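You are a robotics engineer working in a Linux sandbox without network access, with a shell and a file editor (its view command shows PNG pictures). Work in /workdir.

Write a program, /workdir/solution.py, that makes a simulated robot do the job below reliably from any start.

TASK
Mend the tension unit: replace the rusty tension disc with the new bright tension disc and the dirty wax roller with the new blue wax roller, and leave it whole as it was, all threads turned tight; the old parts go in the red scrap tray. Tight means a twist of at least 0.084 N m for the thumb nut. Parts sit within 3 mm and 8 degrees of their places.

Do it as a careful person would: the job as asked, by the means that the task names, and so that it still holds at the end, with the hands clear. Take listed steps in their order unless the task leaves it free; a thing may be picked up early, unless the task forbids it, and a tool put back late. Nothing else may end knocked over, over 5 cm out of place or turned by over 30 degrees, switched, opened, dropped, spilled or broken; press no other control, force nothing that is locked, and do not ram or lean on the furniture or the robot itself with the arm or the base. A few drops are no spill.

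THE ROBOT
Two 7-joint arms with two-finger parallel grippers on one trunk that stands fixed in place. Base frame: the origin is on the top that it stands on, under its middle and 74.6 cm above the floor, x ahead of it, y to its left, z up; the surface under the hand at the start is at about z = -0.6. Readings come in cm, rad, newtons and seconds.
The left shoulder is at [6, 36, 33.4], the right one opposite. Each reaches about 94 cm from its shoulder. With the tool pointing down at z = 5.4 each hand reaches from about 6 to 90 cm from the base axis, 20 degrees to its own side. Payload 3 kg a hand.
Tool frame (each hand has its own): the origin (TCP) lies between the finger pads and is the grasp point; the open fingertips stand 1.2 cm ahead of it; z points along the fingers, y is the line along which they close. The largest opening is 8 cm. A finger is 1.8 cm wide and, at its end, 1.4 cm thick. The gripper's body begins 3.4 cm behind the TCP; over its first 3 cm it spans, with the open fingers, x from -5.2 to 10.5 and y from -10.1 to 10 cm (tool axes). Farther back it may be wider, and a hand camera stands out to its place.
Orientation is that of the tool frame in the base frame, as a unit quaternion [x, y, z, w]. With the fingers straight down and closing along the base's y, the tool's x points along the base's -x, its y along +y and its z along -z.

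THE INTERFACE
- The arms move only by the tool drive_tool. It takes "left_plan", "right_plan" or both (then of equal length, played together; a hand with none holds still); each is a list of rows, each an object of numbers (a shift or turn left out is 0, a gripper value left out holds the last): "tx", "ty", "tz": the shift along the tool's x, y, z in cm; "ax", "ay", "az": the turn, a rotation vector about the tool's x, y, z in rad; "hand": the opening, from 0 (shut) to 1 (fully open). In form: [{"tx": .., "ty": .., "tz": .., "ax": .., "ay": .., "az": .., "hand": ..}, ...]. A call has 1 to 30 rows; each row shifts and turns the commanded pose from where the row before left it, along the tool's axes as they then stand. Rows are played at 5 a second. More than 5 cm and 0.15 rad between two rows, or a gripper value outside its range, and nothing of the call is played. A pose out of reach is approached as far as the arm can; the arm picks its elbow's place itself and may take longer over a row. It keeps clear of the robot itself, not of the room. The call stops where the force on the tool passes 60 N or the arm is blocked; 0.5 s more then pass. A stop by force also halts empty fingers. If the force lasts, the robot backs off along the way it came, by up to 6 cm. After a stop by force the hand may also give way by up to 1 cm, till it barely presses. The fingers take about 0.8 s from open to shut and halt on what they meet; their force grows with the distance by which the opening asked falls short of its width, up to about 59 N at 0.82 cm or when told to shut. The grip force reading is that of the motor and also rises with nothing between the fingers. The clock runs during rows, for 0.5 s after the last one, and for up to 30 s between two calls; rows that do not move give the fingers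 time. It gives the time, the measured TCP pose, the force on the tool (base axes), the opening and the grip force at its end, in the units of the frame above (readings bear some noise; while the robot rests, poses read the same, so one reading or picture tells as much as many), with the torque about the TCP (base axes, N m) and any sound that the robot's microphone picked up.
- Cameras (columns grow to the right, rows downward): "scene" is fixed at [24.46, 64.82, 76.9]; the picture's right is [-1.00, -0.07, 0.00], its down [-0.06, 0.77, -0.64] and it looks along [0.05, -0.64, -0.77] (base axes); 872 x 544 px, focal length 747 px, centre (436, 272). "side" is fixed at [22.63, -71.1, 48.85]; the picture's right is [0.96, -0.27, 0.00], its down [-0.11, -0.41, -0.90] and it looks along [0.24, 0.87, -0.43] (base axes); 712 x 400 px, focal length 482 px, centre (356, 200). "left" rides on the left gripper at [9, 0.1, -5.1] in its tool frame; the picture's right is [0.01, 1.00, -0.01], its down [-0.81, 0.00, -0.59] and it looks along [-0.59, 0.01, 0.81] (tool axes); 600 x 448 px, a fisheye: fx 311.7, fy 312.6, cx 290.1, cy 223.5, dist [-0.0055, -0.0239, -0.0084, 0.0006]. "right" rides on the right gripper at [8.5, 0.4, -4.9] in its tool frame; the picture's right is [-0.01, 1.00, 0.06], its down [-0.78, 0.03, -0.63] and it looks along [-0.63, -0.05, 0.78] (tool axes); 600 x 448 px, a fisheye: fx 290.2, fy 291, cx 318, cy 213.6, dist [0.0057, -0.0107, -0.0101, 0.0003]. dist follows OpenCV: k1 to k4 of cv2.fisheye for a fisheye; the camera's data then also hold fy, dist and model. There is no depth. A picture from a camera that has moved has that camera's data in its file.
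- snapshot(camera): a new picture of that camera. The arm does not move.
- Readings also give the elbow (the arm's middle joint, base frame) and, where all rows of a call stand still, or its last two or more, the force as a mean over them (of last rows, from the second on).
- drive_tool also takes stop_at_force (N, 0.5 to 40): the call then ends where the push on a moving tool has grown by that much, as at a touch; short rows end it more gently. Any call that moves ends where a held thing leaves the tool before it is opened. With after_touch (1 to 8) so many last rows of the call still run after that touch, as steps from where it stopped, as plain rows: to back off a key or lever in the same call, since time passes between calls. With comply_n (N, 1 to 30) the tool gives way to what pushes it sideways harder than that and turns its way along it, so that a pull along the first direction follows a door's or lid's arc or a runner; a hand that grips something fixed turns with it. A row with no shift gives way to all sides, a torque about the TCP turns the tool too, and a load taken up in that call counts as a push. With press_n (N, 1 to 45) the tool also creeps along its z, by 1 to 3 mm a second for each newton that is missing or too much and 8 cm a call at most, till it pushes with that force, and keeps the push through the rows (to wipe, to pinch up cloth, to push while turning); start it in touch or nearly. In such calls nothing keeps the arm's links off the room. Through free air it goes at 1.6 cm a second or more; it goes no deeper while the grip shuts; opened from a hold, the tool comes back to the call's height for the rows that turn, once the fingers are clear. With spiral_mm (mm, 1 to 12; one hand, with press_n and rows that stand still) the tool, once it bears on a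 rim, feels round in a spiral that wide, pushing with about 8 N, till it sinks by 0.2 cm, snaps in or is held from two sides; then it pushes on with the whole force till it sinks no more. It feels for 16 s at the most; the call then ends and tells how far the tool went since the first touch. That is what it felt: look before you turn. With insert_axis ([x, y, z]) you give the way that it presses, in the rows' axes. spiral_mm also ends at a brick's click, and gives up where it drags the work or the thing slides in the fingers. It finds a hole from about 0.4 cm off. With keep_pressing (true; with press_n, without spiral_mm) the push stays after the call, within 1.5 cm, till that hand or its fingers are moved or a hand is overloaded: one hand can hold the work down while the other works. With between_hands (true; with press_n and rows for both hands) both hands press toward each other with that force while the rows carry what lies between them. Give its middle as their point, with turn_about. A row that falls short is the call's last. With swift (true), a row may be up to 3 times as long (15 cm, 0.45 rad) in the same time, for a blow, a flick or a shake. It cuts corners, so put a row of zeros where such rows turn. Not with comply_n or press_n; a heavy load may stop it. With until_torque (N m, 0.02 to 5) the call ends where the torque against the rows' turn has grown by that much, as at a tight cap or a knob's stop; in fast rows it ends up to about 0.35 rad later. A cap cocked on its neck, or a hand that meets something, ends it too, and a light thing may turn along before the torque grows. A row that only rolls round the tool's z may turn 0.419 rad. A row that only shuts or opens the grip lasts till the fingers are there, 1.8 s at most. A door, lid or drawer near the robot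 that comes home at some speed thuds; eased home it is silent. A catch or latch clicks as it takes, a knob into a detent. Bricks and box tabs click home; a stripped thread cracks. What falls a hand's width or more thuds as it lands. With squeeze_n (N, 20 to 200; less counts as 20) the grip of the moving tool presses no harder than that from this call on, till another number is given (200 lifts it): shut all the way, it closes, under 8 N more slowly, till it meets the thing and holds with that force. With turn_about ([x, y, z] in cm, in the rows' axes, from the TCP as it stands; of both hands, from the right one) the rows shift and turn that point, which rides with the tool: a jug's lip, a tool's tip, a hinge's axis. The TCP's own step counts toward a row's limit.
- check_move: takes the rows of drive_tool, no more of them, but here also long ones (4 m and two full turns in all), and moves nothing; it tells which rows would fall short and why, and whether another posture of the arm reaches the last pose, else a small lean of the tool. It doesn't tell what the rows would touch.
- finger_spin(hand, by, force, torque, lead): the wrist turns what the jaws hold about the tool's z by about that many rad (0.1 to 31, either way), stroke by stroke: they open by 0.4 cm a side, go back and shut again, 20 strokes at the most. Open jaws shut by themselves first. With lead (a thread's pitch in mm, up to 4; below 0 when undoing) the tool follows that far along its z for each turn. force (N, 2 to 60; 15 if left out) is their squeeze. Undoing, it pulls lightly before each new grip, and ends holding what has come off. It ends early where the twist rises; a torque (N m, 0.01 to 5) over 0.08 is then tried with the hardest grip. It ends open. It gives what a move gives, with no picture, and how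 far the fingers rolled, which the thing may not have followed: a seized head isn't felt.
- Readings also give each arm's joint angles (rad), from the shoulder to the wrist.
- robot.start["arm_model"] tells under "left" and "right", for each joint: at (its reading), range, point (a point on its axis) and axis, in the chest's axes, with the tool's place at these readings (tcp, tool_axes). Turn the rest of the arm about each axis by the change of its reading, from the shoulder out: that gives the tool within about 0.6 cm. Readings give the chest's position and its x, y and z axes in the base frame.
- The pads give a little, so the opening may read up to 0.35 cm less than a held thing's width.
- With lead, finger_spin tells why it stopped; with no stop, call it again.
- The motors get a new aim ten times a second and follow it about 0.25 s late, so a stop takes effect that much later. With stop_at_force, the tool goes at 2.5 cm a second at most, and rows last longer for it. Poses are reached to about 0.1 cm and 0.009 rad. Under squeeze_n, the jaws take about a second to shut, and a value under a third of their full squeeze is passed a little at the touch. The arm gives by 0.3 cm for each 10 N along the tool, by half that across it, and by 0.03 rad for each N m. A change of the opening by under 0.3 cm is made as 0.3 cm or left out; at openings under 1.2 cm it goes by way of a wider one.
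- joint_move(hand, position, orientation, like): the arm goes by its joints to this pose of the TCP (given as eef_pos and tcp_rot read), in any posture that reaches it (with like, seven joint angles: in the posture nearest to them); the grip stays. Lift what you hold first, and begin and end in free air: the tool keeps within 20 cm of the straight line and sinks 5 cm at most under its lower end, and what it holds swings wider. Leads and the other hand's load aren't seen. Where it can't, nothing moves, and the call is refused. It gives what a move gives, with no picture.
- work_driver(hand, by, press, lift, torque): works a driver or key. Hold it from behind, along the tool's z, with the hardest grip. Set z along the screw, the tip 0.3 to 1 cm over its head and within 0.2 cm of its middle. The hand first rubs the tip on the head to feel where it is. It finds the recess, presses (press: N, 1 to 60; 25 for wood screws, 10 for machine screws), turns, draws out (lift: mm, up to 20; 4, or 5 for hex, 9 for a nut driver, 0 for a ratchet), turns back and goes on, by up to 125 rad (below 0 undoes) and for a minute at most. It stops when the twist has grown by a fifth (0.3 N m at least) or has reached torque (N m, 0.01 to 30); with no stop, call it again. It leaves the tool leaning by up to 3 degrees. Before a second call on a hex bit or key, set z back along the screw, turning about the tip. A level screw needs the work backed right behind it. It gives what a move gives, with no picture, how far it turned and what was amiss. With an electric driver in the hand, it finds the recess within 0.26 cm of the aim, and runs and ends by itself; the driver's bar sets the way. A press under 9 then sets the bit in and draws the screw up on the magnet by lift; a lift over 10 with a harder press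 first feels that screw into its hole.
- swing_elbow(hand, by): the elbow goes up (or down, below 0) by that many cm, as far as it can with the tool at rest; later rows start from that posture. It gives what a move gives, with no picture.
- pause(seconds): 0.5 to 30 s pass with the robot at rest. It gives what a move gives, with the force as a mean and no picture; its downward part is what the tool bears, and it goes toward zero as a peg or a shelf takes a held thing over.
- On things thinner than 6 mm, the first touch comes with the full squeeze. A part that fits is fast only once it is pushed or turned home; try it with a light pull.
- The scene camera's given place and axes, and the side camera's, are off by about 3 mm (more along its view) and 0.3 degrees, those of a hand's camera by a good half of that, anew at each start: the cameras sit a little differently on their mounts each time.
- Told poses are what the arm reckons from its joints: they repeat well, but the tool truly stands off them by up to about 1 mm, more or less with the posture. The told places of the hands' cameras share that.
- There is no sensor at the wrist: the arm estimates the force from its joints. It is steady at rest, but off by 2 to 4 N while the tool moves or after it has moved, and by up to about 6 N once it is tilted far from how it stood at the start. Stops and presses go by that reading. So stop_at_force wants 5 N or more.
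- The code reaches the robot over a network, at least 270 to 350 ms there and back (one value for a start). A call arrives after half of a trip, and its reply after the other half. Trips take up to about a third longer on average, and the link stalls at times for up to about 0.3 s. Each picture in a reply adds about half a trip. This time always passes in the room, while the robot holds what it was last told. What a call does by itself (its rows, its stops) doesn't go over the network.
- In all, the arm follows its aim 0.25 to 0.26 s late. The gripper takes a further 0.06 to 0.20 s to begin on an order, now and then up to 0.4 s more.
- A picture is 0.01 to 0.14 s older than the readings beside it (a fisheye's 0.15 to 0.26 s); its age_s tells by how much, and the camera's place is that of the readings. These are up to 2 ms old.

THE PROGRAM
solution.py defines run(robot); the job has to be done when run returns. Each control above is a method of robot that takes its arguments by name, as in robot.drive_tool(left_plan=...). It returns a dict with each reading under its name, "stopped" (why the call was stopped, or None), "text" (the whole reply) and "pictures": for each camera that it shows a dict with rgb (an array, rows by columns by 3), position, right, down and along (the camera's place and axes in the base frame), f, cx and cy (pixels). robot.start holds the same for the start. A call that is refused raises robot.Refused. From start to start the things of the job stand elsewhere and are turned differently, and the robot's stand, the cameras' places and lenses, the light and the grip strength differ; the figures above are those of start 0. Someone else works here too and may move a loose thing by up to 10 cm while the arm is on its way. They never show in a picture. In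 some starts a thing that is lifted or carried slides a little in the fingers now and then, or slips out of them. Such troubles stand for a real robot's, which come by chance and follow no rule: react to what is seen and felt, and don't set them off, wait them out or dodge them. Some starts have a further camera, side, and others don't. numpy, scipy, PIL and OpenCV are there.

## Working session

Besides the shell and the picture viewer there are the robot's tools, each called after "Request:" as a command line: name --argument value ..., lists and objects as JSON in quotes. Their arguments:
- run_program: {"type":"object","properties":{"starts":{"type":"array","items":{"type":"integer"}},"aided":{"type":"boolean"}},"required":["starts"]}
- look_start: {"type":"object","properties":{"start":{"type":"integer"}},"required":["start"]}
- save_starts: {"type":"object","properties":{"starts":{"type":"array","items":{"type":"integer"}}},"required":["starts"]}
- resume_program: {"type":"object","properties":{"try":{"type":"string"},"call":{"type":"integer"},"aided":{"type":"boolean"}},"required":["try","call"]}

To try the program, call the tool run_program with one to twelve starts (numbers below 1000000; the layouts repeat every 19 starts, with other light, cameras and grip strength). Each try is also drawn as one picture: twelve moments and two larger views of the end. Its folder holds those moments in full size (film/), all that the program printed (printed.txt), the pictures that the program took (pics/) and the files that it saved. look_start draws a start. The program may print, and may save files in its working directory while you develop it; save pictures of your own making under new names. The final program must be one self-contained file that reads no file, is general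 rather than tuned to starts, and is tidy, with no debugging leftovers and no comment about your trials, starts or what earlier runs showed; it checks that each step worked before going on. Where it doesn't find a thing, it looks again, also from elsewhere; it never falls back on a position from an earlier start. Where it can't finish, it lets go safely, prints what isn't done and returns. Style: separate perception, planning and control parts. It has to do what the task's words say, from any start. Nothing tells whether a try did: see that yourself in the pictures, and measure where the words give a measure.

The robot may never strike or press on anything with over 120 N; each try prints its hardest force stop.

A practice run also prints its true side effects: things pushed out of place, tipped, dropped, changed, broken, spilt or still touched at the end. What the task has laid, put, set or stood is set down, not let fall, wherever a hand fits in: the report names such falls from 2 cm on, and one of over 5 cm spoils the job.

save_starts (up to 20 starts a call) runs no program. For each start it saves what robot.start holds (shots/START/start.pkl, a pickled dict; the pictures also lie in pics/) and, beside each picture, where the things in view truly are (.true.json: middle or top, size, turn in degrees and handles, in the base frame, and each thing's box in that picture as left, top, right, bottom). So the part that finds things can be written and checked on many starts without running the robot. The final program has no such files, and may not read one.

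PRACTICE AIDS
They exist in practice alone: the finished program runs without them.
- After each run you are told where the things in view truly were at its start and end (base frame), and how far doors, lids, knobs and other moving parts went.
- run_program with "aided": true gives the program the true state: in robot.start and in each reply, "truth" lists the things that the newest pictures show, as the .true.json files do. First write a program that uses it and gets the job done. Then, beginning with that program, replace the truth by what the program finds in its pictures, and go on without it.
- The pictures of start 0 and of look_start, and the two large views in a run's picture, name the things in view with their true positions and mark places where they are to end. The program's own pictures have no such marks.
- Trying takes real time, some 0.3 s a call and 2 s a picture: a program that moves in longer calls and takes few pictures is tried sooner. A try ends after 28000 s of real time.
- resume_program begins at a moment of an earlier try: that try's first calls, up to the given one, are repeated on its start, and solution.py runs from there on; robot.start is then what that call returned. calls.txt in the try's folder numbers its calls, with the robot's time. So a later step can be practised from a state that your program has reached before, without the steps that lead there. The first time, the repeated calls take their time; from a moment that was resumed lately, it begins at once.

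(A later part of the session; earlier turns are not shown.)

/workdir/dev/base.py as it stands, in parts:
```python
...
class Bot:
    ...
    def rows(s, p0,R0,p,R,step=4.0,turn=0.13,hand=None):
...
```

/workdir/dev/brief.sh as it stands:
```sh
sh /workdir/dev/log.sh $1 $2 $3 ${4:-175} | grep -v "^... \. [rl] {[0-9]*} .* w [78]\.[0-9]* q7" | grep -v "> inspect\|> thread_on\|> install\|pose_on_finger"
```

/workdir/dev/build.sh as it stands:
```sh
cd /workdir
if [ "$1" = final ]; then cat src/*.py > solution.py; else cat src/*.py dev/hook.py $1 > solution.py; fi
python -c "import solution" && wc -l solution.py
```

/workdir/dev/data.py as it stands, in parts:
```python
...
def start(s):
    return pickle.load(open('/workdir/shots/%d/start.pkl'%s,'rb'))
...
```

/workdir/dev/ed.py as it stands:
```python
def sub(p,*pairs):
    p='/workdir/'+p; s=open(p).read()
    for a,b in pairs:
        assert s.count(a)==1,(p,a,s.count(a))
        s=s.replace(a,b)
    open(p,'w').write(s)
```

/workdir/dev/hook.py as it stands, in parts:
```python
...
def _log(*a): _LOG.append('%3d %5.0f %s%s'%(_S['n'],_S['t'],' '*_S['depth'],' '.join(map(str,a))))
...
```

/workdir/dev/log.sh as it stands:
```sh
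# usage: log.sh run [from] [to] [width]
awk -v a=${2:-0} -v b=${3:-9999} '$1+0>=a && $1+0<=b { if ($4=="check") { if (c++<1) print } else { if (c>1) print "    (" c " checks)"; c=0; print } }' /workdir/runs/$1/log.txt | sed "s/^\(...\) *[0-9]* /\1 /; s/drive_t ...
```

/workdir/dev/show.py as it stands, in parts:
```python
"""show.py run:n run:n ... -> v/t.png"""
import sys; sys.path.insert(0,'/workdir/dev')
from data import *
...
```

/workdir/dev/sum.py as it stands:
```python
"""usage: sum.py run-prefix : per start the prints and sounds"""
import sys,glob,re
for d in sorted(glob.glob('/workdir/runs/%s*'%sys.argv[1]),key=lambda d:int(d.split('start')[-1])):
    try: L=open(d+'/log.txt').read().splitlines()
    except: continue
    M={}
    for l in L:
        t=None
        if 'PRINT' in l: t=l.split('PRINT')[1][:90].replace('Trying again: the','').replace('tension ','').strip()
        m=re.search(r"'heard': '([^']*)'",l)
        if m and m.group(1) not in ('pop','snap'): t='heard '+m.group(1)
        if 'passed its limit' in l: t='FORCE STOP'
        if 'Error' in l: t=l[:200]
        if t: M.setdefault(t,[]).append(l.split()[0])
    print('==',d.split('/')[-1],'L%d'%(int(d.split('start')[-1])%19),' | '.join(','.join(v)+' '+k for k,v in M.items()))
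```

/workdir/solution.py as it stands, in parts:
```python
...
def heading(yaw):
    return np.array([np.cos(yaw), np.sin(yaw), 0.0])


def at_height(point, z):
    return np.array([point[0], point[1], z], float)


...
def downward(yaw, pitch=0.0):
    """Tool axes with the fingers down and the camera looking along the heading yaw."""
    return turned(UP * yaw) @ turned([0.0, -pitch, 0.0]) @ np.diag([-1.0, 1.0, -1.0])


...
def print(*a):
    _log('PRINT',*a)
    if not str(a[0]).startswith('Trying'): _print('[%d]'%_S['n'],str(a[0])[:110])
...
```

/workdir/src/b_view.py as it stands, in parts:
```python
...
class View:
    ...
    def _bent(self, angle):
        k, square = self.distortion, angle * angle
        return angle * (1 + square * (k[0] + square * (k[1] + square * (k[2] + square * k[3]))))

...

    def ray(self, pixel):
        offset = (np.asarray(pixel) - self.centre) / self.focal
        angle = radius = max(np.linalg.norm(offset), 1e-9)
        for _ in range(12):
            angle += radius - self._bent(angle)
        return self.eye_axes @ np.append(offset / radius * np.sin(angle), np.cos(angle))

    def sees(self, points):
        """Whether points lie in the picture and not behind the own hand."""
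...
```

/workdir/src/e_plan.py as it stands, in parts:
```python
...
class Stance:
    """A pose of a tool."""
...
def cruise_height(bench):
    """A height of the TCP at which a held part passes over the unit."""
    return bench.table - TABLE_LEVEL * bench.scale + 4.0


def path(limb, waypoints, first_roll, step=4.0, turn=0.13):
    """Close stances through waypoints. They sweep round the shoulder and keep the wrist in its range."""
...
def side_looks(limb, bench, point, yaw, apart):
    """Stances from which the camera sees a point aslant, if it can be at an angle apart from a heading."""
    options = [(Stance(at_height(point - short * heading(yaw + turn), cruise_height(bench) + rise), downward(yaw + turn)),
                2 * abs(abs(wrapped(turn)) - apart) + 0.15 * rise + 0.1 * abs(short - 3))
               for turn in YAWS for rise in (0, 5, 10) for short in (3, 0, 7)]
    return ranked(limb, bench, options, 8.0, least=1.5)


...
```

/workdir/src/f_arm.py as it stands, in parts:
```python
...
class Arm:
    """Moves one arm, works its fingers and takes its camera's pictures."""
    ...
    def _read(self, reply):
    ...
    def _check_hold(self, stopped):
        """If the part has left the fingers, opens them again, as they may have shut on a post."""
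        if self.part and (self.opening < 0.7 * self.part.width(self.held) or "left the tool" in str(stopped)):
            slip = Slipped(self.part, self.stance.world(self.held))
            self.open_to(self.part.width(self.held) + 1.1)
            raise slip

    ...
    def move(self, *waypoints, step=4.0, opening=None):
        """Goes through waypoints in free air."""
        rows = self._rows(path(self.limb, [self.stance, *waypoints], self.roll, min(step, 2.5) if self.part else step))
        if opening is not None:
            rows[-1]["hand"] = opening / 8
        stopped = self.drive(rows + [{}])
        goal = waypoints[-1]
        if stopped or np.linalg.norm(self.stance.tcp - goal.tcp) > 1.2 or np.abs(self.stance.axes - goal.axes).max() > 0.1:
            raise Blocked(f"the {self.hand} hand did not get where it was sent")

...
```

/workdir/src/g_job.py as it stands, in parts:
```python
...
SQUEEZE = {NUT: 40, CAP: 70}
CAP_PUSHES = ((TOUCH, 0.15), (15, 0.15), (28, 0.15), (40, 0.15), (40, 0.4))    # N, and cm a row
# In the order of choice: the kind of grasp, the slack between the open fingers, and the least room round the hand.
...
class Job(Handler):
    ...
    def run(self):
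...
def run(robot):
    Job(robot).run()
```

```bash
cd /workdir; python dev/sum.py 041; for r in runs/041*; do echo == $r; grep -A14 '> push_cap' $r/log.txt | grep -E 'drive_tool|push_cap' | cut -c1-190 | head -9; done; grep -h finger_spin runs/041*/log.txt | cut -c1-260 | head -40
```

```text
== 041_start59 L2 138 bright disc is not to be seen where it was. | 377 The unit is mended.
== 041_start62 L5 129 bright disc did not go on its post as it was held. | 386 The unit is mended.
== 041_start63 L6 364 The unit is mended.
== 041_start64 L7 371 The unit is mended.
== 041_start65 L8 367 The unit is mended.
== 041_start66 L9 372 The unit is mended.
== 041_start67 L10 399 The unit is mended.
== 041_start68 L11 361 The unit is mended.
== runs/041_start59
342  1012  > push_cap right
343  1015   . drive_tool r {'right_plan': 3, 'squeeze_n': 20} [34.25, 0.16, 12.99] F [0.3, 1.7, -1.4] Tz -0.28 w 0.0 q7 0.066  
344  1016   . drive_tool r {'right_plan': 2} [34.06, 0.16, 10.33] F [0.4, 0.8, -0.7] Tz -0.05 w 0.0 q7 0.087  
345  1019   . drive_tool r {'right_plan': 18, 'stop_at_force': 6.0} [34.09, 0.21, 8.89] F [0.6, 2.1, -0.6] Tz 0.08 w 0.0 q7 0.079 row 13: touch 
347  1022   . drive_tool r {'right_plan': 18, 'stop_at_force': 15} [34.1, 0.23, 8.89] F [1.5, 2.4, -0.1] Tz -0.12 w 0.0 q7 0.079 row 6: touch 
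349  1026   . drive_tool r {'right_plan': 18, 'stop_at_force': 28} [34.11, 0.26, 8.88] F [-0.2, 1.2, 2.6] Tz -0.04 w 0.0 q7 0.08 row 10: touch 
351  1031   . drive_tool r {'right_plan': 18, 'stop_at_force': 40} [34.09, 0.26, 8.75] F [0.9, 2.4, -0.1] Tz -0.02 w 0.0 q7 0.082 row 12: touch {'heard': 'snap'}
353  1034   . drive_tool r {'right_plan': 4} [34.03, 0.16, 12.91] F [0.3, 0.7, -2.4] Tz -0.29 w 0.0 q7 0.108  
353  1034  = push_cap  True 
== runs/041_start62
357  1046  > push_cap right
358  1048   . drive_tool r {'right_plan': 3, 'squeeze_n': 20} [35.07, 6.25, 11.85] F [-0.2, 2.2, -0.4] Tz -0.18 w 0.0 q7 0.033  
359  1050   . drive_tool r {'right_plan': 2} [35.05, 6.39, 9.35] F [-1.3, 0.7, -0.5] Tz 0.01 w 0.0 q7 0.126  
360  1053   . drive_tool r {'right_plan': 18, 'stop_at_force': 6.0} [35.1, 6.43, 7.89] F [-0.1, 1.3, 0.4] Tz 0.07 w 0.0 q7 0.147 row 13: touch {'heard': 'snap'}
362  1056   . drive_tool r {'right_plan': 4} [35.07, 6.4, 11.84] F [-0.6, 1.0, -3.5] Tz -0.25 w 0.0 q7 0.087  
362  1056  = push_cap  True 
364  1058    . drive_tool r {'right_plan': 3} [33.59, 3.85, 11.83] F [-0.4, 2.1, -0.1] Tz -0.07 w 7.99 q7 0.063  
367  1063    . drive_tool r {'right_plan': 13} [32.18, 7.15, 11.85] F [-0.1, 0.2, -1.5] Tz -0.1 w 7.99 q7 1.384  
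370  1068   . drive_tool r {'right_plan': 13} [41.39, -17.37, 19.82] F [0.2, 1.4, 0.8] Tz 0.01 w 7.99 q7 -0.026  
== runs/041_start63
329  1048  > push_cap right
330  1051   . drive_tool r {'right_plan': 3, 'squeeze_n': 20} [38.97, 10.16, 11.82] F [-2.6, 0.6, 0.7] Tz 0.0 w 0.0 q7 0.164  
331  1052   . drive_tool r {'right_plan': 2} [39.03, 10.15, 9.39] F [-0.9, 0.8, -0.2] Tz 0.12 w 0.0 q7 0.194  
332  1055   . drive_tool r {'right_plan': 18, 'stop_at_force': 6.0} [39.01, 10.19, 7.87] F [-1.4, 1.0, 1.8] Tz 0.24 w 0.0 q7 0.209 row 13: touch 
334  1059   . drive_tool r {'right_plan': 18, 'stop_at_force': 15} [39.03, 10.22, 7.87] F [-2.0, 0.0, 2.2] Tz 0.27 w 0.0 q7 0.209 row 6: touch 
336  1063   . drive_tool r {'right_plan': 18, 'stop_at_force': 28} [39.05, 10.24, 7.87] F [-1.6, 1.2, 2.5] Tz 0.27 w 0.0 q7 0.208 row 10: touch 
338  1068   . drive_tool r {'right_plan': 18, 'stop_at_force': 40} [39.05, 10.27, 7.74] F [-2.8, -1.6, 5.8] Tz 0.2 w 0.0 q7 0.208 row 13: touch {'heard': 'snap'}
340  1071   . drive_tool r {'right_plan': 4} [38.99, 10.12, 11.8] F [-1.1, 0.0, 0.0] Tz -0.03 w 0.0 q7 0.161  
340  1071  = push_cap  True 
== runs/041_start64
338  1056  > push_cap right
339  1060   . drive_tool r {'right_plan': 3, 'squeeze_n': 20} [33.54, 7.4, 12.81] F [-0.5, 0.2, 1.3] Tz 0.01 w 0.0 q7 0.342  
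340  1061   . drive_tool r {'right_plan': 2} [33.58, 7.46, 10.35] F [0.1, -0.5, 1.0] Tz -0.23 w 0.0 q7 0.396  
341  1065   . drive_tool r {'right_plan': 18, 'stop_at_force': 6.0} [33.64, 7.5, 8.83] F [0.1, -0.2, 2.6] Tz -0.07 w 0.0 q7 0.426 row 13: touch 
343  1068   . drive_tool r {'right_plan': 18, 'stop_at_force': 15} [33.63, 7.54, 8.83] F [0.4, -1.4, 3.7] Tz -0.04 w 0.0 q7 0.426 row 6: touch 
345  1072   . drive_tool r {'right_plan': 18, 'stop_at_force': 28} [33.6, 7.49, 8.72] F [-0.4, -1.8, 2.5] Tz 0.11 w 0.0 q7 0.426 row 9: touch {'heard': 'snap'}
347  1075   . drive_tool r {'right_plan': 4} [33.62, 7.43, 12.78] F [-1.5, -1.0, 0.4] Tz -0.06 w 0.0 q7 0.337  
347  1075  = push_cap  True 
349  1077    . drive_tool r {'right_plan': 3} [32.01, 4.89, 12.81] F [-1.3, 0.8, 1.3] Tz -0.14 w 7.95 q7 0.304  
== runs/041_start65
334  1060  > push_cap right
335  1064   . drive_tool r {'right_plan': 3, 'squeeze_n': 20} [36.99, 5.66, 12.72] F [-0.8, 0.6, 0.3] Tz -0.13 w 0.0 q7 -0.056  
336  1065   . drive_tool r {'right_plan': 2} [37.05, 5.6, 10.16] F [-0.9, 1.5, 0.6] Tz -0.09 w 0.0 q7 -0.021  
337  1068   . drive_tool r {'right_plan': 18, 'stop_at_force': 6.0} [37.06, 5.69, 8.75] F [-1.9, 1.3, 0.9] Tz -0.11 w 0.0 q7 -0.007 row 12: touch 
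339  1072   . drive_tool r {'right_plan': 18, 'stop_at_force': 15} [37.1, 5.71, 8.72] F [0.2, -0.2, 2.0] Tz -0.14 w 0.0 q7 -0.007 row 6: touch 
341  1076   . drive_tool r {'right_plan': 18, 'stop_at_force': 28} [37.08, 5.67, 8.62] F [-0.4, 1.0, 3.7] Tz -0.17 w 0.0 q7 -0.005 row 10: touch {'heard': 'snap'}
343  1079   . drive_tool r {'right_plan': 4} [37.02, 5.68, 12.67] F [0.3, -0.7, 1.1] Tz -0.15 w 0.0 q7 -0.038  
343  1079  = push_cap  True 
345  1081    . drive_tool r {'right_plan': 3} [35.57, 3.04, 12.72] F [-0.5, 1.5, 0.7] Tz -0.08 w 7.92 q7 -0.049  
== runs/041_start66
335  1006  > push_cap right
336  1010   . drive_tool r {'right_plan': 3, 'squeeze_n': 20} [35.08, 0.57, 12.46] F [1.3, -0.3, -1.9] Tz -0.11 w 0.0 q7 0.094  
337  1011   . drive_tool r {'right_plan': 2} [35.19, 0.72, 9.9] F [-0.8, 0.4, -0.5] Tz 0.0 w 0.0 q7 0.073  
338  1014   . drive_tool r {'right_plan': 18, 'stop_at_force': 6.0} [35.26, 0.79, 8.45] F [-0.5, -0.2, -1.3] Tz 0.01 w 0.0 q7 0.066 row 13: touch 
340  1018   . drive_tool r {'right_plan': 18, 'stop_at_force': 15} [35.3, 0.8, 8.45] F [-0.8, 1.6, -1.1] Tz -0.02 w 0.0 q7 0.066 row 6: touch 
342  1022   . drive_tool r {'right_plan': 18, 'stop_at_force': 28} [35.27, 0.79, 8.45] F [-0.1, 0.3, 2.7] Tz -0.03 w 0.0 q7 0.068 row 9: touch 
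344  1026   . drive_tool r {'right_plan': 18, 'stop_at_force': 40} [35.3, 0.82, 8.44] F [-1.4, -1.1, 5.3] Tz -0.01 w 0.0 q7 0.07 row 13: touch 
346  1030   . drive_tool r {'right_plan': 7, 'stop_at_force': 40} [35.28, 0.78, 8.31] F [0.5, 1.6, 0.6] Tz -0.07 w 0.0 q7 0.072 row 6: touch {'heard': 'snap'}
348  1032   . drive_tool r {'right_plan': 4} [35.21, 0.7, 12.48] F [-0.3, -1.2, -0.9] Tz -0.16 w 0.0 q7 0.093  
== runs/041_start67
362  1145  > push_cap right
363  1147   . drive_tool r {'right_plan': 3, 'squeeze_n': 20} [26.62, 7.68, 11.85] F [0.8, 0.9, -3.2] Tz -0.31 w 0.0 q7 -0.4  
364  1148   . drive_tool r {'right_plan': 2} [26.76, 7.87, 9.4] F [-0.7, 0.6, 0.1] Tz 0.13 w 0.0 q7 -0.447  
365  1152   . drive_tool r {'right_plan': 18, 'stop_at_force': 6.0} [26.8, 7.88, 7.88] F [1.0, -0.1, -0.1] Tz 0.06 w 0.0 q7 -0.483 row 13: touch 
367  1155   . drive_tool r {'right_plan': 18, 'stop_at_force': 15} [26.82, 7.92, 7.88] F [0.5, 0.0, 0.5] Tz 0.01 w 0.0 q7 -0.483 row 5: touch 
369  1159   . drive_tool r {'right_plan': 18, 'stop_at_force': 28} [26.79, 7.98, 7.85] F [0.5, 0.6, 2.8] Tz -0.19 w 0.0 q7 -0.485 row 8: touch 
371  1163   . drive_tool r {'right_plan': 18, 'stop_at_force': 40} [26.84, 7.98, 7.84] F [0.8, 0.6, 1.8] Tz -0.09 w 0.0 q7 -0.489 row 11: touch 
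373  1166   . drive_tool r {'right_plan': 7, 'stop_at_force': 40} [26.8, 7.98, 7.73] F [-0.4, 0.0, 0.8] Tz -0.08 w 0.0 q7 -0.496 row 5: touch {'heard': 'snap'}
375  1169   . drive_tool r {'right_plan': 4} [26.73, 7.93, 11.84] F [1.7, -0.3, -3.1] Tz -0.29 w 0.0 q7 -0.403  
== runs/041_start68
330  1097  > push_cap right
331  1101   . drive_tool r {'right_plan': 3, 'squeeze_n': 20} [30.76, 8.91, 12.38] F [-1.1, 1.9, -2.8] Tz -0.06 w 0.0 q7 0.18  
332  1102   . drive_tool r {'right_plan': 2} [30.87, 9.02, 10.06] F [-0.9, 1.0, -1.4] Tz 0.08 w 0.0 q7 0.199  
333  1106   . drive_tool r {'right_plan': 18, 'stop_at_force': 6.0} [30.94, 9.11, 8.5] F [-1.4, -0.7, -0.9] Tz 0.13 w 0.0 q7 0.222 row 13: touch 
335  1109   . drive_tool r {'right_plan': 18, 'stop_at_force': 15} [30.95, 9.08, 8.4] F [-1.1, -0.3, -1.8] Tz 0.01 w 0.0 q7 0.225 row 6: touch {'heard': 'snap'}
337  1112   . drive_tool r {'right_plan': 4} [30.96, 9.05, 12.46] F [-0.7, 2.3, -1.0] Tz 0.05 w 0.0 q7 0.168  
337  1112  = push_cap  True 
339  1114    . drive_tool r {'right_plan': 3} [29.35, 6.54, 12.57] F [-1.2, 1.8, -1.1] Tz 0.05 w 7.96 q7 0.148  
342  1119    . drive_tool r {'right_plan': 13} [33.02, 6.94, 12.45] F [-1.0, -0.2, -0.7] Tz -0.05 w 7.96 q7 -1.124  
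 38   149    . finger_spin r {'by': -25, 'force': 25, 'lead': -1.2} [34.39, 9.9, 9.38] F [0.2, 1.3, -1.0] Tz -0.15 w 4.3 q7 -3.412  {'fingers rolled': -16.598, 'strokes': 7}
 39   224    . finger_spin r {'by': -25, 'force': 25, 'lead': -1.2} [34.39, 9.91, 9.85] F [0.2, 1.7, -1.2] Tz -0.37 w 4.2 q7 -3.41  {'fingers rolled': -15.708, 'strokes': 6}
 40   256    . finger_spin r {'by': -25, 'force': 25, 'lead': -1.2} [34.36, 9.93, 10.5] F [0.3, 1.2, -0.6] Tz -0.35 w 2.69 q7 -3.416 it has come off its thread and is still held {'fingers rolled': -6.283, 'strokes': 3}
232   703  . finger_spin r {'by': 25, 'force': 20, 'lead': 1.2, 'torque': 0.35} [34.36, 9.95, 9.36] F [-0.1, 1.1, -0.5] Tz -0.03 w 4.2 q7 2.07  {'fingers rolled': 17.279, 'strokes': 7}
233   766  . finger_spin r {'by': 25, 'force': 20, 'lead': 1.2, 'torque': 0.35} [34.4, 9.95, 8.99] F [1.2, 0.6, -1.5] Tz -0.05 w 4.2 q7 2.079  {'fingers rolled': 15.708, 'strokes': 6}
234   818  . finger_spin r {'by': 25, 'force': 20, 'lead': 1.2, 'torque': 0.35} [34.42, 9.98, 8.94] F [0.0, 1.8, -1.8] Tz -0.08 w 4.24 q7 0.325 the twist at the wrist rose to the torque asked for {'fingers rolled': 7.261, 'strokes': 5}
235   831  . finger_spin r {'by': 3, 'force': 40, 'lead': 1.2, 'torque': 0.35} [34.43, 9.96, 8.92] F [0.4, 0.7, -1.4] Tz -0.27 w 4.28 q7 0.668 the twist at the wrist rose to the torque asked for {'fingers rolled': 0.192, 'strokes': 2}
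 38   152    . finger_spin r {'by': -25, 'force': 25, 'lead': -1.2} [34.88, 16.11, 8.24] F [-0.8, 0.9, -0.4] Tz -0.17 w 4.22 q7 -3.43  {'fingers rolled': -16.598, 'strokes': 7}
 39   227    . finger_spin r {'by': -25, 'force': 25, 'lead': -1.2} [34.87, 16.1, 8.51] F [-1.0, 0.5, -0.7] Tz -0.13 w 4.22 q7 -3.412  {'fingers rolled': -15.708, 'strokes': 6}
 40   245    . finger_spin r {'by': -25, 'force': 25, 'lead': -1.2} [34.89, 16.18, 9.08] F [-1.3, -1.5, -0.8] Tz -0.29 w 2.71 q7 -3.417 it has come off its thread and is still held {'fingers rolled': -3.142, 'strokes': 2}
220   684  . finger_spin r {'by': 25, 'force': 20, 'lead': 1.2, 'torque': 0.35} [34.86, 16.12, 8.31] F [-0.4, 0.0, 0.8] Tz -0.06 w 4.22 q7 2.07  {'fingers rolled': 17.104, 'strokes': 6}
221   746  . finger_spin r {'by': 25, 'force': 20, 'lead': 1.2, 'torque': 0.35} [34.88, 16.09, 8.07] F [-0.4, 1.2, 0.2] Tz -0.06 w 4.19 q7 2.075  {'fingers rolled': 15.708, 'strokes': 6}
222   782  . finger_spin r {'by': 25, 'force': 20, 'lead': 1.2, 'torque': 0.35} [34.9, 16.13, 8.02] F [-1.1, 0.2, -1.3] Tz -0.05 w 4.26 q7 -0.024 the twist at the wrist rose to the torque asked for {'fingers rolled': 3.456, 'strokes': 4}
223   794  . finger_spin r {'by': 3, 'force': 40, 'lead': 1.2, 'torque': 0.35} [34.92, 16.16, 8.0] F [-1.0, 0.9, 0.2] Tz -0.04 w 4.06 q7 0.08 the twist at the wrist rose to the torque asked for {'fingers rolled': 0.035, 'strokes': 2}
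 38   156    . finger_spin r {'by': -25, 'force': 25, 'lead': -1.2} [40.02, 19.72, 8.36] F [0.5, 0.4, 0.6] Tz 0.0 w 4.16 q7 -3.381  {'fingers rolled': -16.424, 'strokes': 7}
 39   231    . finger_spin r {'by': -25, 'force': 25, 'lead': -1.2} [40.0, 19.81, 8.73] F [-1.3, -0.8, 0.6] Tz 0.09 w 4.13 q7 -3.384  {'fingers rolled': -15.708, 'strokes': 6}
 40   290    . finger_spin r {'by': -25, 'force': 25, 'lead': -1.2} [39.99, 19.73, 9.51] F [-1.9, 0.0, 0.3] Tz -0.12 w 2.65 q7 -3.407 it has come off its thread and is still held {'fingers rolled': -12.566, 'strokes': 5}
192   668  . finger_spin r {'by': 25, 'force': 20, 'lead': 1.2, 'torque': 0.35} [40.02, 19.75, 8.49] F [-1.5, -0.8, 0.7] Tz 0.16 w 4.14 q7 2.07  {'fingers rolled': 17.104, 'strokes': 6}
193   733  . finger_spin r {'by': 25, 'force': 20, 'lead': 1.2, 'torque': 0.35} [40.04, 19.73, 8.11] F [-0.6, 0.5, -0.3] Tz 0.0 w 4.14 q7 2.018  {'fingers rolled': 15.533, 'strokes': 6}
194   784  . finger_spin r {'by': 25, 'force': 20, 'lead': 1.2, 'torque': 0.35} [40.16, 19.71, 7.9] F [-1.6, 0.2, 0.9] Tz 0.24 w 4.17 q7 1.496 the twist at the wrist rose to the torque asked for {'fingers rolled': 8.954, 'strokes': 5}
195   796  . finger_spin r {'by': 3, 'force': 40, 'lead': 1.2, 'torque': 0.35} [40.14, 19.68, 7.88] F [-1.1, 0.7, 1.5] Tz 0.25 w 4.07 q7 1.635 the twist at the wrist rose to the torque asked for {'fingers rolled': 0.035, 'strokes': 2}
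 38   147    . finger_spin r {'by': -25, 'force': 25, 'lead': -1.2} [34.43, 17.39, 9.29] F [0.1, 0.3, 1.0] Tz -0.13 w 4.28 q7 -3.306  {'fingers rolled': -16.406, 'strokes': 6}
 39   211    . finger_spin r {'by': -25, 'force': 25, 'lead': -1.2} [34.42, 17.31, 9.52] F [-0.8, 0.5, 1.2] Tz -0.01 w 4.38 q7 -3.442  {'fingers rolled': -12.741, 'strokes': 5}
 40   285    . finger_spin r {'by': -25, 'force': 25, 'lead': -1.2} [34.39, 17.36, 10.32] F [-0.3, -0.2, 0.5] Tz -0.1 w 2.77 q7 -3.445 it has come off its thread and is still held {'fingers rolled': -15.708, 'strokes': 6}
196   655  . finger_spin r {'by': 25, 'force': 20, 'lead': 1.2, 'torque': 0.35} [34.43, 17.36, 9.51] F [1.1, -0.8, 0.7] Tz -0.17 w 4.22 q7 2.065  {'fingers rolled': 16.93, 'strokes': 6}
197   720  . finger_spin r {'by': 25, 'force': 20, 'lead': 1.2, 'torque': 0.35} [34.45, 17.36, 9.18] F [-1.1, -0.8, 0.7] Tz 0.08 w 4.22 q7 2.077  {'fingers rolled': 15.708, 'strokes': 6}
198   784  . finger_spin r {'by': 25, 'force': 20, 'lead': 1.2, 'torque': 0.35} [34.5, 17.35, 8.96] F [-0.1, -0.2, 0.6] Tz 0.06 w 4.2 q7 1.559 the twist at the wrist rose to the torque asked for {'fingers rolled': 11.868, 'strokes': 6}
199   797  . finger_spin r {'by': 3, 'force': 40, 'lead': 1.2, 'torque': 0.35} [34.48, 17.35, 8.95] F [0.5, -0.2, 0.8] Tz -0.01 w 4.25 q7 1.7 the twist at the wrist rose to the torque asked for {'fingers rolled': 0.035, 'strokes': 2}
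 38   144    . finger_spin r {'by': -25, 'force': 25, 'lead': -1.2} [36.63, 15.67, 9.21] F [-0.5, 0.4, 1.9] Tz 0.02 w 4.38 q7 -3.451  {'fingers rolled': -13.456, 'strokes': 6}
 39   208    . finger_spin r {'by': -25, 'force': 25, 'lead': -1.2} [36.65, 15.59, 9.31] F [-0.8, 0.7, 1.8] Tz -0.12 w 4.29 q7 -3.307  {'fingers rolled': -12.392, 'strokes': 5}
 40   273    . finger_spin r {'by': -25, 'force': 25, 'lead': -1.2} [36.66, 15.65, 9.45] F [-1.6, 1.3, 2.4] Tz -0.07 w 4.38 q7 -3.32  {'fingers rolled': -12.566, 'strokes': 5}
 41   305    . finger_spin r {'by': -25, 'force': 25, 'lead': -1.2} [36.62, 15.55, 9.96] F [-0.4, 1.3, -0.2] Tz -0.1 w 2.82 q7 -3.316 it has come off its thread and is still held {'fingers rolled': -6.283, 'strokes': 3}
197   684  . finger_spin r {'by': 25, 'force': 20, 'lead': 1.2, 'torque': 0.35} [36.67, 15.64, 9.56] F [-1.1, -0.4, 0.4] Tz -0.07 w 4.29 q7 2.073  {'fingers rolled': 17.104, 'strokes': 6}
198   750  . finger_spin r {'by': 25, 'force': 20, 'lead': 1.2, 'torque': 0.35} [36.67, 15.63, 9.45] F [0.7, 1.1, 1.7] Tz -0.09 w 4.41 q7 2.089  {'fingers rolled': 15.708, 'strokes': 6}
199   800  . finger_spin r {'by': 25, 'force': 20, 'lead': 1.2, 'torque': 0.35} [36.78, 15.64, 9.44] F [-0.9, 0.7, 0.3] Tz -0.17 w 4.32 q7 1.115 the twist at the wrist rose to the torque asked for {'fingers rolled': 8.814, 'strokes': 5}
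200   814  . finger_spin r {'by': 3, 'force': 40, 'lead': 1.2, 'torque': 0.35} [36.72, 15.64, 9.4] F [1.2, 1.2, 0.4] Tz -0.05 w 4.23 q7 1.203 the twist at the wrist rose to the torque asked for {'fingers rolled': 0.035, 'strokes': 2}
 38   138    . finger_spin r {'by': -25, 'force': 25, 'lead': -1.2} [35.0, 10.4, 8.87] F [-0.6, -0.6, -1.5] Tz 0.09 w 4.21 q7 -3.423  {'fingers rolled': -13.456, 'strokes': 6}
 39   201    . finger_spin r {'by': -25, 'force': 25, 'lead': -1.2} [35.02, 10.38, 9.16] F [-0.1, 0.3, -0.7] Tz 0.11 w 4.21 q7 -3.431  {'fingers rolled': -12.566, 'strokes': 5}
 40   246    . finger_spin r {'by': -25, 'force': 25, 'lead': -1.2} [34.96, 10.39, 9.92] F [-0.7, 0.0, -2.0] Tz 0.01 w 2.7 q7 -3.451 it has come off its thread and is still held {'fingers rolled': -9.425, 'strokes': 4}
225   687  . finger_spin r {'by': 25, 'force': 20, 'lead': 1.2, 'torque': 0.35} [35.02, 10.38, 9.01] F [0.1, 0.5, -0.2] Tz 0.11 w 4.21 q7 2.08  {'fingers rolled': 17.279, 'strokes': 7}
```

View /workdir/runs/041_start67/film.png

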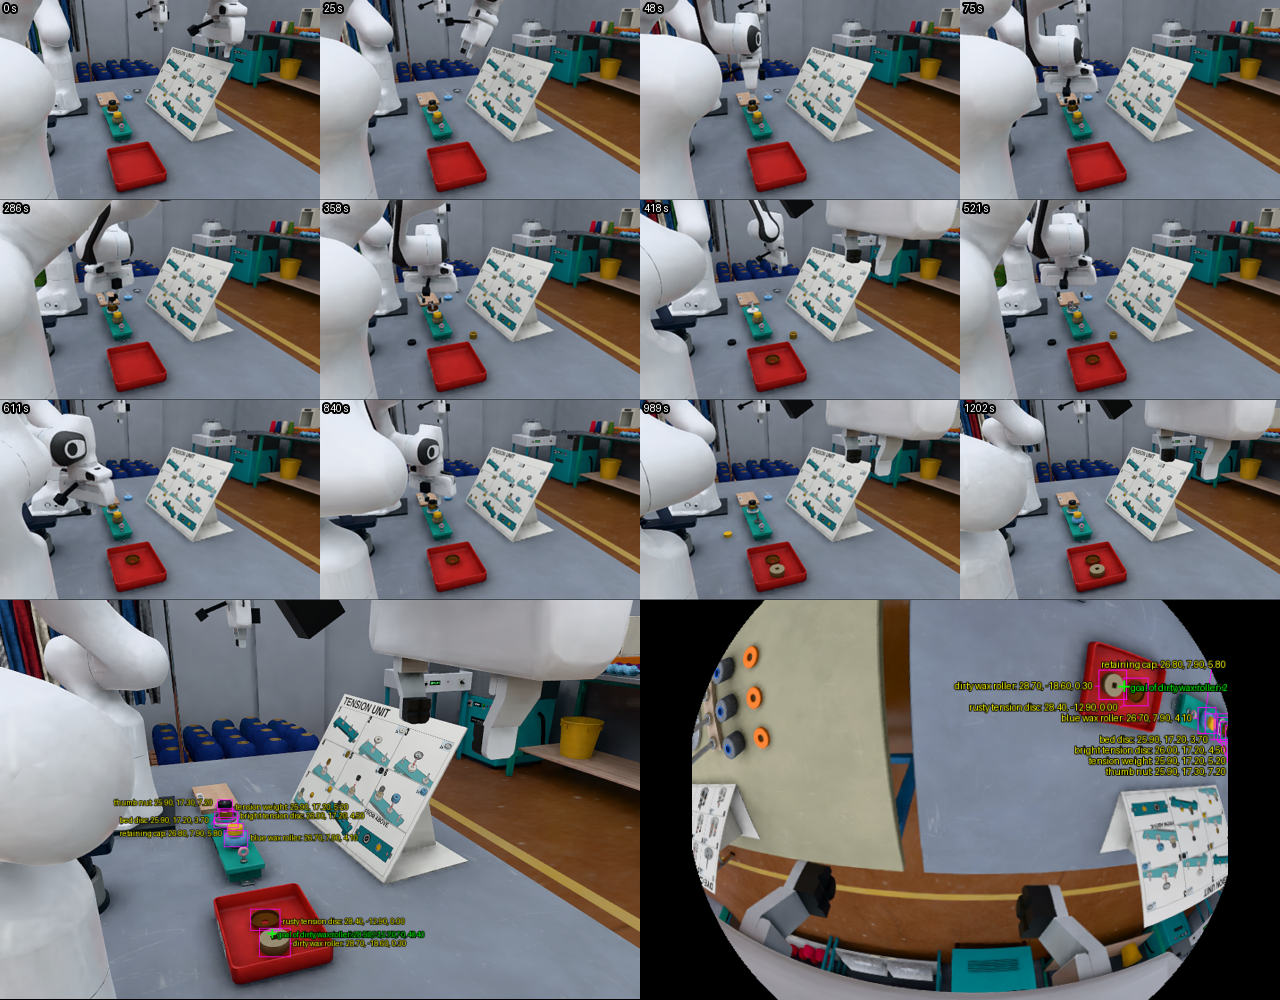

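```bash
cd /workdir && sh dev/brief.sh 041_start62 100 150 200; grep -l crack runs/*/log.txt; awk 'length>120{print FILENAME": "FNR}' src/*.py
```

```text
101 . r {6} [37.57 -16.67 11.86] F [1.1 0.4 -1.4] Tz -0.05 w 5.41 q7 -0.555 
104 = pose_at bright disc P([33.53 31.06 0.5 ] ax[ 0.02 -0.49 0.87] q0.64 e78) TRUE [33.6 31.0 0.4] t30 y47.0 @104
104 = pose_at bright disc P([31.29 40.82 0.51] ax[-0.98 -0.02 0.2 ] q0.56 e20) TRUE [33.6 31.0 0.4] t30 y47.0 @104
104 = pose_at bright disc P([35.81 25.19 0.34] ax[-0.22 -0.75 0.62] q0.32 e21) TRUE [33.6 31.0 0.4] t30 y47.0 @104
104 = pose_at bright disc P([40.84 39.49 0.54] ax[-0.97 -0.01 -0.24] q0.54 e19) TRUE [33.6 31.0 0.4] t30 y47.0 @104
107 = pose_at bright disc P([33.53 31.05 0.43] ax[ 0.02 -0.48 0.88] q0.58 e69) TRUE [33.6 31.0 0.4] t30 y47.0 @107
107 = inspect (P([33.53 31.05 0.57] ax[ 0.02 -0.48 0.88] q0.58 e69),(V104,V107)) TRUE [33.6 31.0 0.4] t30 y47.0 @107
108 > reach_for right bright disc S([33.45 30.98 1.45] yaw1.78 z[0.08 0.07])
109 . r {18} [33.21 30.78 11.82] F [0.8 0.6 -0.9] Tz 0.01 w 5.81 q7 -0.36 
110 . r {19 saf: 10} [33.18 30.85 4.2] F [-1.0 0.7 0.0] Tz 0.1 w 5.81 q7 -0.33 
112 . r {24 saf: 6.0} [33.4 30.98 1.33] F [-1.7 -0.2 -0.6] Tz 0.16 w 5.81 q7 -0.328 
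112 = reach_for P([33.55 31.04 0.57] ax[ 0.02 -0.48 0.88] q0.60 e71) TRUE [33.6 31.0 0.4] t30 y47.0 @112
112 > take right bright disc
113 . r {3 squeeze_n: 30} [33.42 31.02 1.34] F [0.5 1.0 0.3] Tz 0.15 w 4.29 q7 -0.321 
114 . r {7} [33.33 30.92 11.85] F [0.4 -0.5 -0.4] Tz -0.05 w 4.29 q7 -0.354 
115 = in_hand bright disc was [0.01 0. 0.78] now P([0.01 0. 0.88] ax[ 0.41 0. -0.91] q0.66 e81) TRUE [-0.02 0.01 0.96] t29
116 . r {2} [33.32 30.92 11.84] F [0.2 -0.5 -0.4] Tz -0.05 w 4.29 q7 -0.354 
117 . r {2} [33.32 30.92 11.84] F [0.4 -0.4 -0.2] Tz -0.04 w 4.29 q7 -0.354 
117 > lay_aside right
118 = in_hand bright disc was [0.01 0. 0.88] now P([0.01 0.01 0.88] ax[ 0.42 0. -0.91] q0.66 e82) TRUE [-0.02 0.01 0.96] t29
120 . r {18} [21.07 -4.65 11.86] F [1.6 1.8 -0.6] Tz -0.11 w 4.29 q7 0.059 
121 = in_hand bright disc was [0.01 0.01 0.88] now P([0.01 0.01 0.89] ax[ 0.41 0. -0.91] q0.65 e81) TRUE [-0. -0. 0.95] t1
122 . r {5} [21.14 -4.6 4.06] F [2.0 -0.8 0.5] Tz 0.0 w 4.29 q7 0.162 
123 . r {12 saf: 6.0} [21.06 -4.63 1.32] F [2.0 -0.3 -0.2] Tz 0.05 w 4.29 q7 0.183 
124 . r {15 saf: 6.0} [21.13 -4.62 0.55] F [0.1 -0.7 1.4] Tz 0.08 w 4.29 q7 0.19 row 8: touch 
126 . r {2} [21.13 -4.62 0.55] F [0.1 -0.4 1.2] Tz 0.09 w 5.38 q7 0.192 
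127 . r {3} [21.57 -3.8 2.81] F [0.9 -1.2 -1.9] Tz -0.26 w 5.38 q7 0.168 
129 . r {6} [21.87 -3.19 11.88] F [1.2 0.1 0.1] Tz -0.2 w 5.38 q7 0.073 
129 PRINT Trying again: the bright disc did not go on its post as it was held.
132 = pose_at bright disc P([20.94 -5.02 -0.25] ax[-0.01 -0.01 1. ] q0.60 e62) TRUE [20.9 -4.9 -0.5] t0 y8.0 @132
132 = pose_at bright disc P([24.15 12.38 -0.79] ax[ 0.1 -0.18 -0.98] q0.42 e23) TRUE [20.9 -4.9 -0.5] t0 y8.0 @132
132 = pose_at bright disc P([ 31.07 -20.04 1.74] ax[0.9 0.23 0.36] q0.71 e27) TRUE [20.9 -4.9 -0.5] t0 y8.0 @132
132 = pose_at bright disc P([30.92 -0.04 0.18] ax[0.82 0.08 0.57] q0.34 e7) TRUE [20.9 -4.9 -0.5] t0 y8.0 @132
135 = pose_at bright disc P([20.95 -5.01 -0.43] ax[-0.01 -0.02 1. ] q0.65 e76) TRUE [20.9 -4.9 -0.5] t0 y8.0 @135
135 = inspect (P([20.95 -5.01 -0.43] ax[-0. 0. 1.] q0.65 e76),(V132,V135)) TRUE [20.9 -4.9 -0.5] t0 y8.0 @135
136 > reach_for right bright disc S([20.95 -5.01 0.45] yaw1.05 z[ 0. -0.])
137 . r {3} [20.96 -4.95 11.85] F [-0.6 0.9 -0.1] Tz -0.04 w 5.78 q7 -0.031 
138 . r {22 saf: 10} [20.93 -5.01 3.3] F [-0.4 -0.2 -0.4] Tz 0.05 w 5.78 q7 0.407 
140 . r {24 saf: 6.0} [20.91 -5.04 0.33] F [0.8 1.0 0.3] Tz -0.05 w 5.78 q7 0.45 
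140 = reach_for P([20.95 -5.01 -0.43] ax[-0. 0. 1.] q0.69 e84) TRUE [20.9 -4.9 -0.5] t0 y8.0 @140
140 > take right bright disc
141 . r {3 squeeze_n: 30} [20.92 -5.04 0.34] F [1.0 1.2 0.6] Tz -0.06 w 4.29 q7 0.45 
142 . r {8} [20.85 -5.02 11.93] F [0.9 -1.1 -0.6] Tz -0.16 w 4.29 q7 -0.044 
143 = in_hand bright disc was [-0.05 -0. 0.76] now P([-0.05 0.01 0.74] ax[ 0. 0. -1.] q0.62 e75) TRUE [-0.11 0.05 0.83] t0
145 . r {13} [34.92 15.96 11.84] F [0.1 -0.3 -0.6] Tz 0.07 w 4.29 q7 0.199 
145 > line_up right S([34.87 16.01 5.21] yaw1.05 z[-0. 0.])
146 . r {3} [34.83 15.97 10.31] F [-0.1 -0.4 0.9] Tz 0.04 w 4.29 q7 0.211 
147 = in_hand bright disc was [-0.05 0.01 0.74] now P([-0.05 0. 0.74] ax[-0. 0. -1.] q0.58 e68) TRUE [-0.14 0. 0.81] t0
148 . r {4} [34.87 16.07 9.6] F [0.8 0.3 0.3] Tz 0.13 w 4.29 q7 0.215 
148 = line_up S([34.87 16.01 5.21] yaw1.05 z[-0. 0.]) TRUE [34.9 16.1 8.8] t0 y8.0 @148
148 > enter right S([34.87 16.01 9.08] yaw1.05 z[-0. 0.])
149 . r {9 saf: 6.0} [34.84 16.06 8.38] F [-1.1 0.7 -0.5] Tz 0.01 w 4.29 q7 0.225 
149 = enter True TRUE [34.9 16.1 7.6] t1 y8.0 @149
149 = thread_on S([34.87 16.01 5.21] yaw1.05 z[-0. 0.]) TRUE [34.9 16.1 7.6] t1 y8.0 @149
150 . r {15 saf: 6.0} [34.83 16.05 5.27] F [-0.9 -0.1 0.7] Tz 0.03 w 4.29 q7 0.244 row 15: touch 
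src/e_plan.py: 167
src/f_arm.py: 80
```

```bash
cd /workdir && cat > /tmp/e.py <<'EOF'
import sys; sys.path.insert(0,'/workdir/dev')
from ed import sub
sub('src/e_plan.py',
('''    options = [(Stance(at_height(point - short * heading(yaw + turn), cruise_height(bench) + rise), downward(yaw + turn)),
''','''    z = cruise_height(bench)
    options = [(Stance(at_height(point - short * heading(yaw + turn), z + rise), downward(yaw + turn)),
'''))
sub('src/f_arm.py',
('''        goal = waypoints[-1]
        if stopped or np.linalg.norm(self.stance.tcp - goal.tcp) > 1.2 or np.abs(self.stance.axes - goal.axes).max() > 0.1:
''','''        shift, turn = waypoints[-1].tcp - self.stance.tcp, waypoints[-1].axes - self.stance.axes
        if stopped or np.linalg.norm(shift) > 1.2 or np.abs(turn).max() > 0.1:
'''))
sub('src/g_job.py',
('(40, 0.15), (40, 0.4))    # N, and cm a row','(40, 0.15), (40, 0.4), (40, 0.5))    # N, and cm a row'))
EOF
python /tmp/e.py && sh dev/build.sh final && python - <<'EOF'
import ast,re,collections
src=open('/workdir/solution.py').read()
t=ast.parse(src)
names=collections.Counter(re.findall(r'[A-Za-z_]\w*',re.sub(r'""".*?"""|#.*?\n','',src,flags=re.S)))
defs=set()
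for n in ast.walk(t):
    if isinstance(n,(ast.FunctionDef,ast.ClassDef)): defs.add(n.name)
    if isinstance(n,ast.Name) and isinstance(n.ctx,ast.Store): defs.add(n.id)
    if isinstance(n,ast.Attribute) and isinstance(n.ctx,ast.Store): defs.add(n.attr)
print([d for d in defs if names[d]<2])
for n in ast.walk(t):
    if isinstance(n,ast.FunctionDef):
        used={x.id for x in ast.walk(n) if isinstance(x,ast.Name) and isinstance(x.ctx,ast.Load)}
        st={x.id for x in ast.walk(n) if isinstance(x,ast.Name) and isinstance(x.ctx,ast.Store)}|{a.arg for a in n.args.args}
        u=[s for s in st-used if s not in('_','self')]
        if u: print(n.name,u)
EOF
python -m pyflakes solution.py 2>&1 | head; cat dev/x_flip.py; cat dev/sum.py
```

```text
1833 solution.py
['ray']
python3.13: No module named pyflakes
_JOINTS=True
def _experiment(job):
    job.attempt(job.map_bench); job.attempt(job.measure_unit)
    def flip(part):
        arm=job.pick(part); job.hand_over(arm); job.lay_aside(job.other(arm))
    def side(part):
        arm=job.worker; pose,views=job.locate(part); op=2*part.radius+1.4
        g=job.first_in_reach(arm,ranked(arm.limb,job.bench,[(grasp_stance(part,pose,heading(y),.75).raised(0.1),0) for y in YAWS],op,part,0.0))
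        job.take(arm,part,job.reach_for(arm,part,pose,views,g,op)); job.see_hold(arm)
        level=np.arctan2(-arm.held.axis[0],-arm.held.axis[2])
        st=job.first_in_reach(arm,ranked(arm.limb,job.bench,[(lowering(part,arm.held,downward(y,-np.sign(level)*0.72),s).raised(h),c+h) for s,c in free_spots(job.bench,part,[arm.limb]) for y in YAWS for h in (0,.5,1,1.5,2,2.5)],op,part,0.0))
        job.travel(arm,st); arm.creep(st,0.3); job.let_go(arm)
    for step in ((flip,NEW_DISC),(job.fetch,NEW_DISC),(job.remove,NEW_DISC),(flip,CAP),(job.install_cap,),(job.remove,NEW_ROLLER),(side,NEW_ROLLER),(job.remove,NEW_ROLLER),(job.remove,CAP),(side,CAP),(job.install_cap,)):
        try: print('Trying step',step[0].__name__); job.attempt(*step,tries=3)
        except Exception as e:
            _log('Error',_tb.format_exc()[-300:] if not isinstance(e,Failed) else e); return
"""usage: sum.py run-prefix : per start the prints and sounds"""
import sys,glob,re
for d in sorted(glob.glob('/workdir/runs/%s*'%sys.argv[1]),key=lambda d:int(d.split('start')[-1])):
    try: L=open(d+'/log.txt').read().splitlines()
    except: continue
    M={}
    for l in L:
        t=None
        if 'PRINT' in l: t=l.split('PRINT')[1][:90].replace('Trying again: the','').replace('tension ','').strip()
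        m=re.search(r"'heard': '([^']*)'",l)
        if m and m.group(1) not in ('pop','snap'): t='heard '+m.group(1)
        if 'passed its limit' in l: t='FORCE STOP'
        if 'Error' in l: t=l[:200]
        if t: M.setdefault(t,[]).append(l.split()[0])
    print('==',d.split('/')[-1],'L%d'%(int(d.split('start')[-1])%19),' | '.join(','.join(v)+' '+k for k,v in M.items()))
```

```bash
cd /workdir && cat > /tmp/e.py <<'EOF'
import sys; sys.path.insert(0,'/workdir/dev')
from ed import sub
sub('src/b_view.py',
('''    def ray(self, pixel):
        offset = (np.asarray(pixel) - self.centre) / self.focal
        angle = radius = max(np.linalg.norm(offset), 1e-9)
        for _ in range(12):
            angle += radius - self._bent(angle)
        return self.eye_axes @ np.append(offset / radius * np.sin(angle), np.cos(angle))

''',''))
EOF
python /tmp/e.py
grep -h "left the tool" runs/0[23]*/log.txt | cut -c1-220 | head -30; grep -c "slipped" runs/0[1234]*/log.txt | awk -F: '{n++; if($2>0){k++; s+=$2}} END{print n,k,s}'; grep -h "PRINT.*slipped" runs/0[1234]*/log.txt | sed 's/.*again: //' | sort | uniq -c
cat > dev/x_drop.py <<'EOF'
import random as _rnd
_drive=Arm.drive; _DROPS={}
def _drive2(s,rows,**o):
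    if s.part and not o and len(rows)>=5 and s.part not in _DROPS and not any('hand' in r for r in rows) and _R.random()<0.22:
        _DROPS[s.part]=1; k=_R.randrange(0,min(len(rows),28)-2); part=s.part
        rr=[dict(r) for r in rows[:k+3]]; rr[k]['hand']=min(1,(s.opening+0.7)/8)
        _log('PRINT DROP',part.name)
        s._read(s.robot.drive_tool(**{s.hand+'_plan':rr}))
        s._read(s.robot.drive_tool(**{s.hand+'_plan':[{'hand':0.0},{}]}))
        s._check_hold('left the tool')
    return _drive(s,rows,**o)
Arm.drive=_drive2
def _experiment(job):
    global _R
    _R=_rnd.Random(int(job.worker.robot.start['pictures']['right']['rgb'].sum()))
    job.run()
EOF
sh dev/build.sh dev/x_drop.py
```

```text
252   842   . drive_tool r {'right_plan': 5} [22.03, -6.27, 6.88] F [0.6, 0.0, 2.0] Tz 0.02 w 0.0 q7 -0.489 row 3: the held thing left the tool 
258   738   . drive_tool r {'right_plan': 4} [31.19, 18.65, 13.8] F [1.3, 2.5, -1.6] Tz -0.04 w 0.0 q7 0.438 row 3: the held thing left the tool 
275   928    . drive_tool l {'left_plan': 30} [39.4, 29.06, 12.86] F [-0.6, 0.9, -0.6] Tz 0.14 w 2.73 q7 -0.225 row 13: the held thing left the tool {'heard': 'thud'}
126   420    . drive_tool l {'left_plan': 17} [47.16, 4.57, 12.36] F [0.3, 1.0, -0.2] Tz 0.13 w 1.86 q7 0.035 row 15: the held thing left the tool {'heard': 'thud'}
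 64   341    . drive_tool r {'right_plan': 6} [31.02, 18.78, 8.62] F [-0.1, 0.5, 2.3] Tz -0.06 w 1.46 q7 0.346 row 6: the held thing left the tool 
 71   349  . drive_tool r {'right_plan': 22} [32.57, 14.29, 15.42] F [-0.3, 1.2, 2.8] Tz -0.06 w 0.0 q7 0.246 row 3: the held thing left the tool 
165   532    . drive_tool r {'right_plan': 7} [20.19, -2.82, 12.47] F [2.1, 0.1, -0.9] Tz -0.04 w 1.68 q7 -0.089 row 7: the held thing left the tool {'heard': 'thud'}
 70   297   . drive_tool r {'right_plan': 11} [18.08, -0.76, 12.77] F [0.2, -1.2, 0.3] Tz 0.05 w 0.0 q7 0.36 row 11: the held thing left the tool {'head pan, tilt': [0.257, 1.127], 'heard': 'thud'}
146   502    . drive_tool r {'right_plan': 7} [20.2, 0.82, 9.05] F [-1.0, -0.2, 0.1] Tz 0.02 w 0.7 q7 0.443 row 5: the held thing left the tool 
270   849    . drive_tool l {'left_plan': 29} [33.14, 30.26, 12.89] F [0.4, 0.2, -1.4] Tz -0.05 w 1.13 q7 -0.862 row 10: the held thing left the tool {'head pan, tilt': [0.257, 1.127], 'heard': 'thud'}
141   474    . drive_tool r {'right_plan': 8} [16.24, 1.85, 12.94] F [0.9, 1.0, -2.0] Tz -0.35 w 2.92 q7 -1.429 row 8: the held thing left the tool {'heard': 'thud'}
97 13 13
      2 the blue wax roller slipped out of the fingers.
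      4 the bright tension disc slipped out of the fingers.
      2 the retaining cap slipped out of the fingers.
      4 the tension weight slipped out of the fingers.
      1 the thumb nut slipped out of the fingers.
1917 solution.py
```

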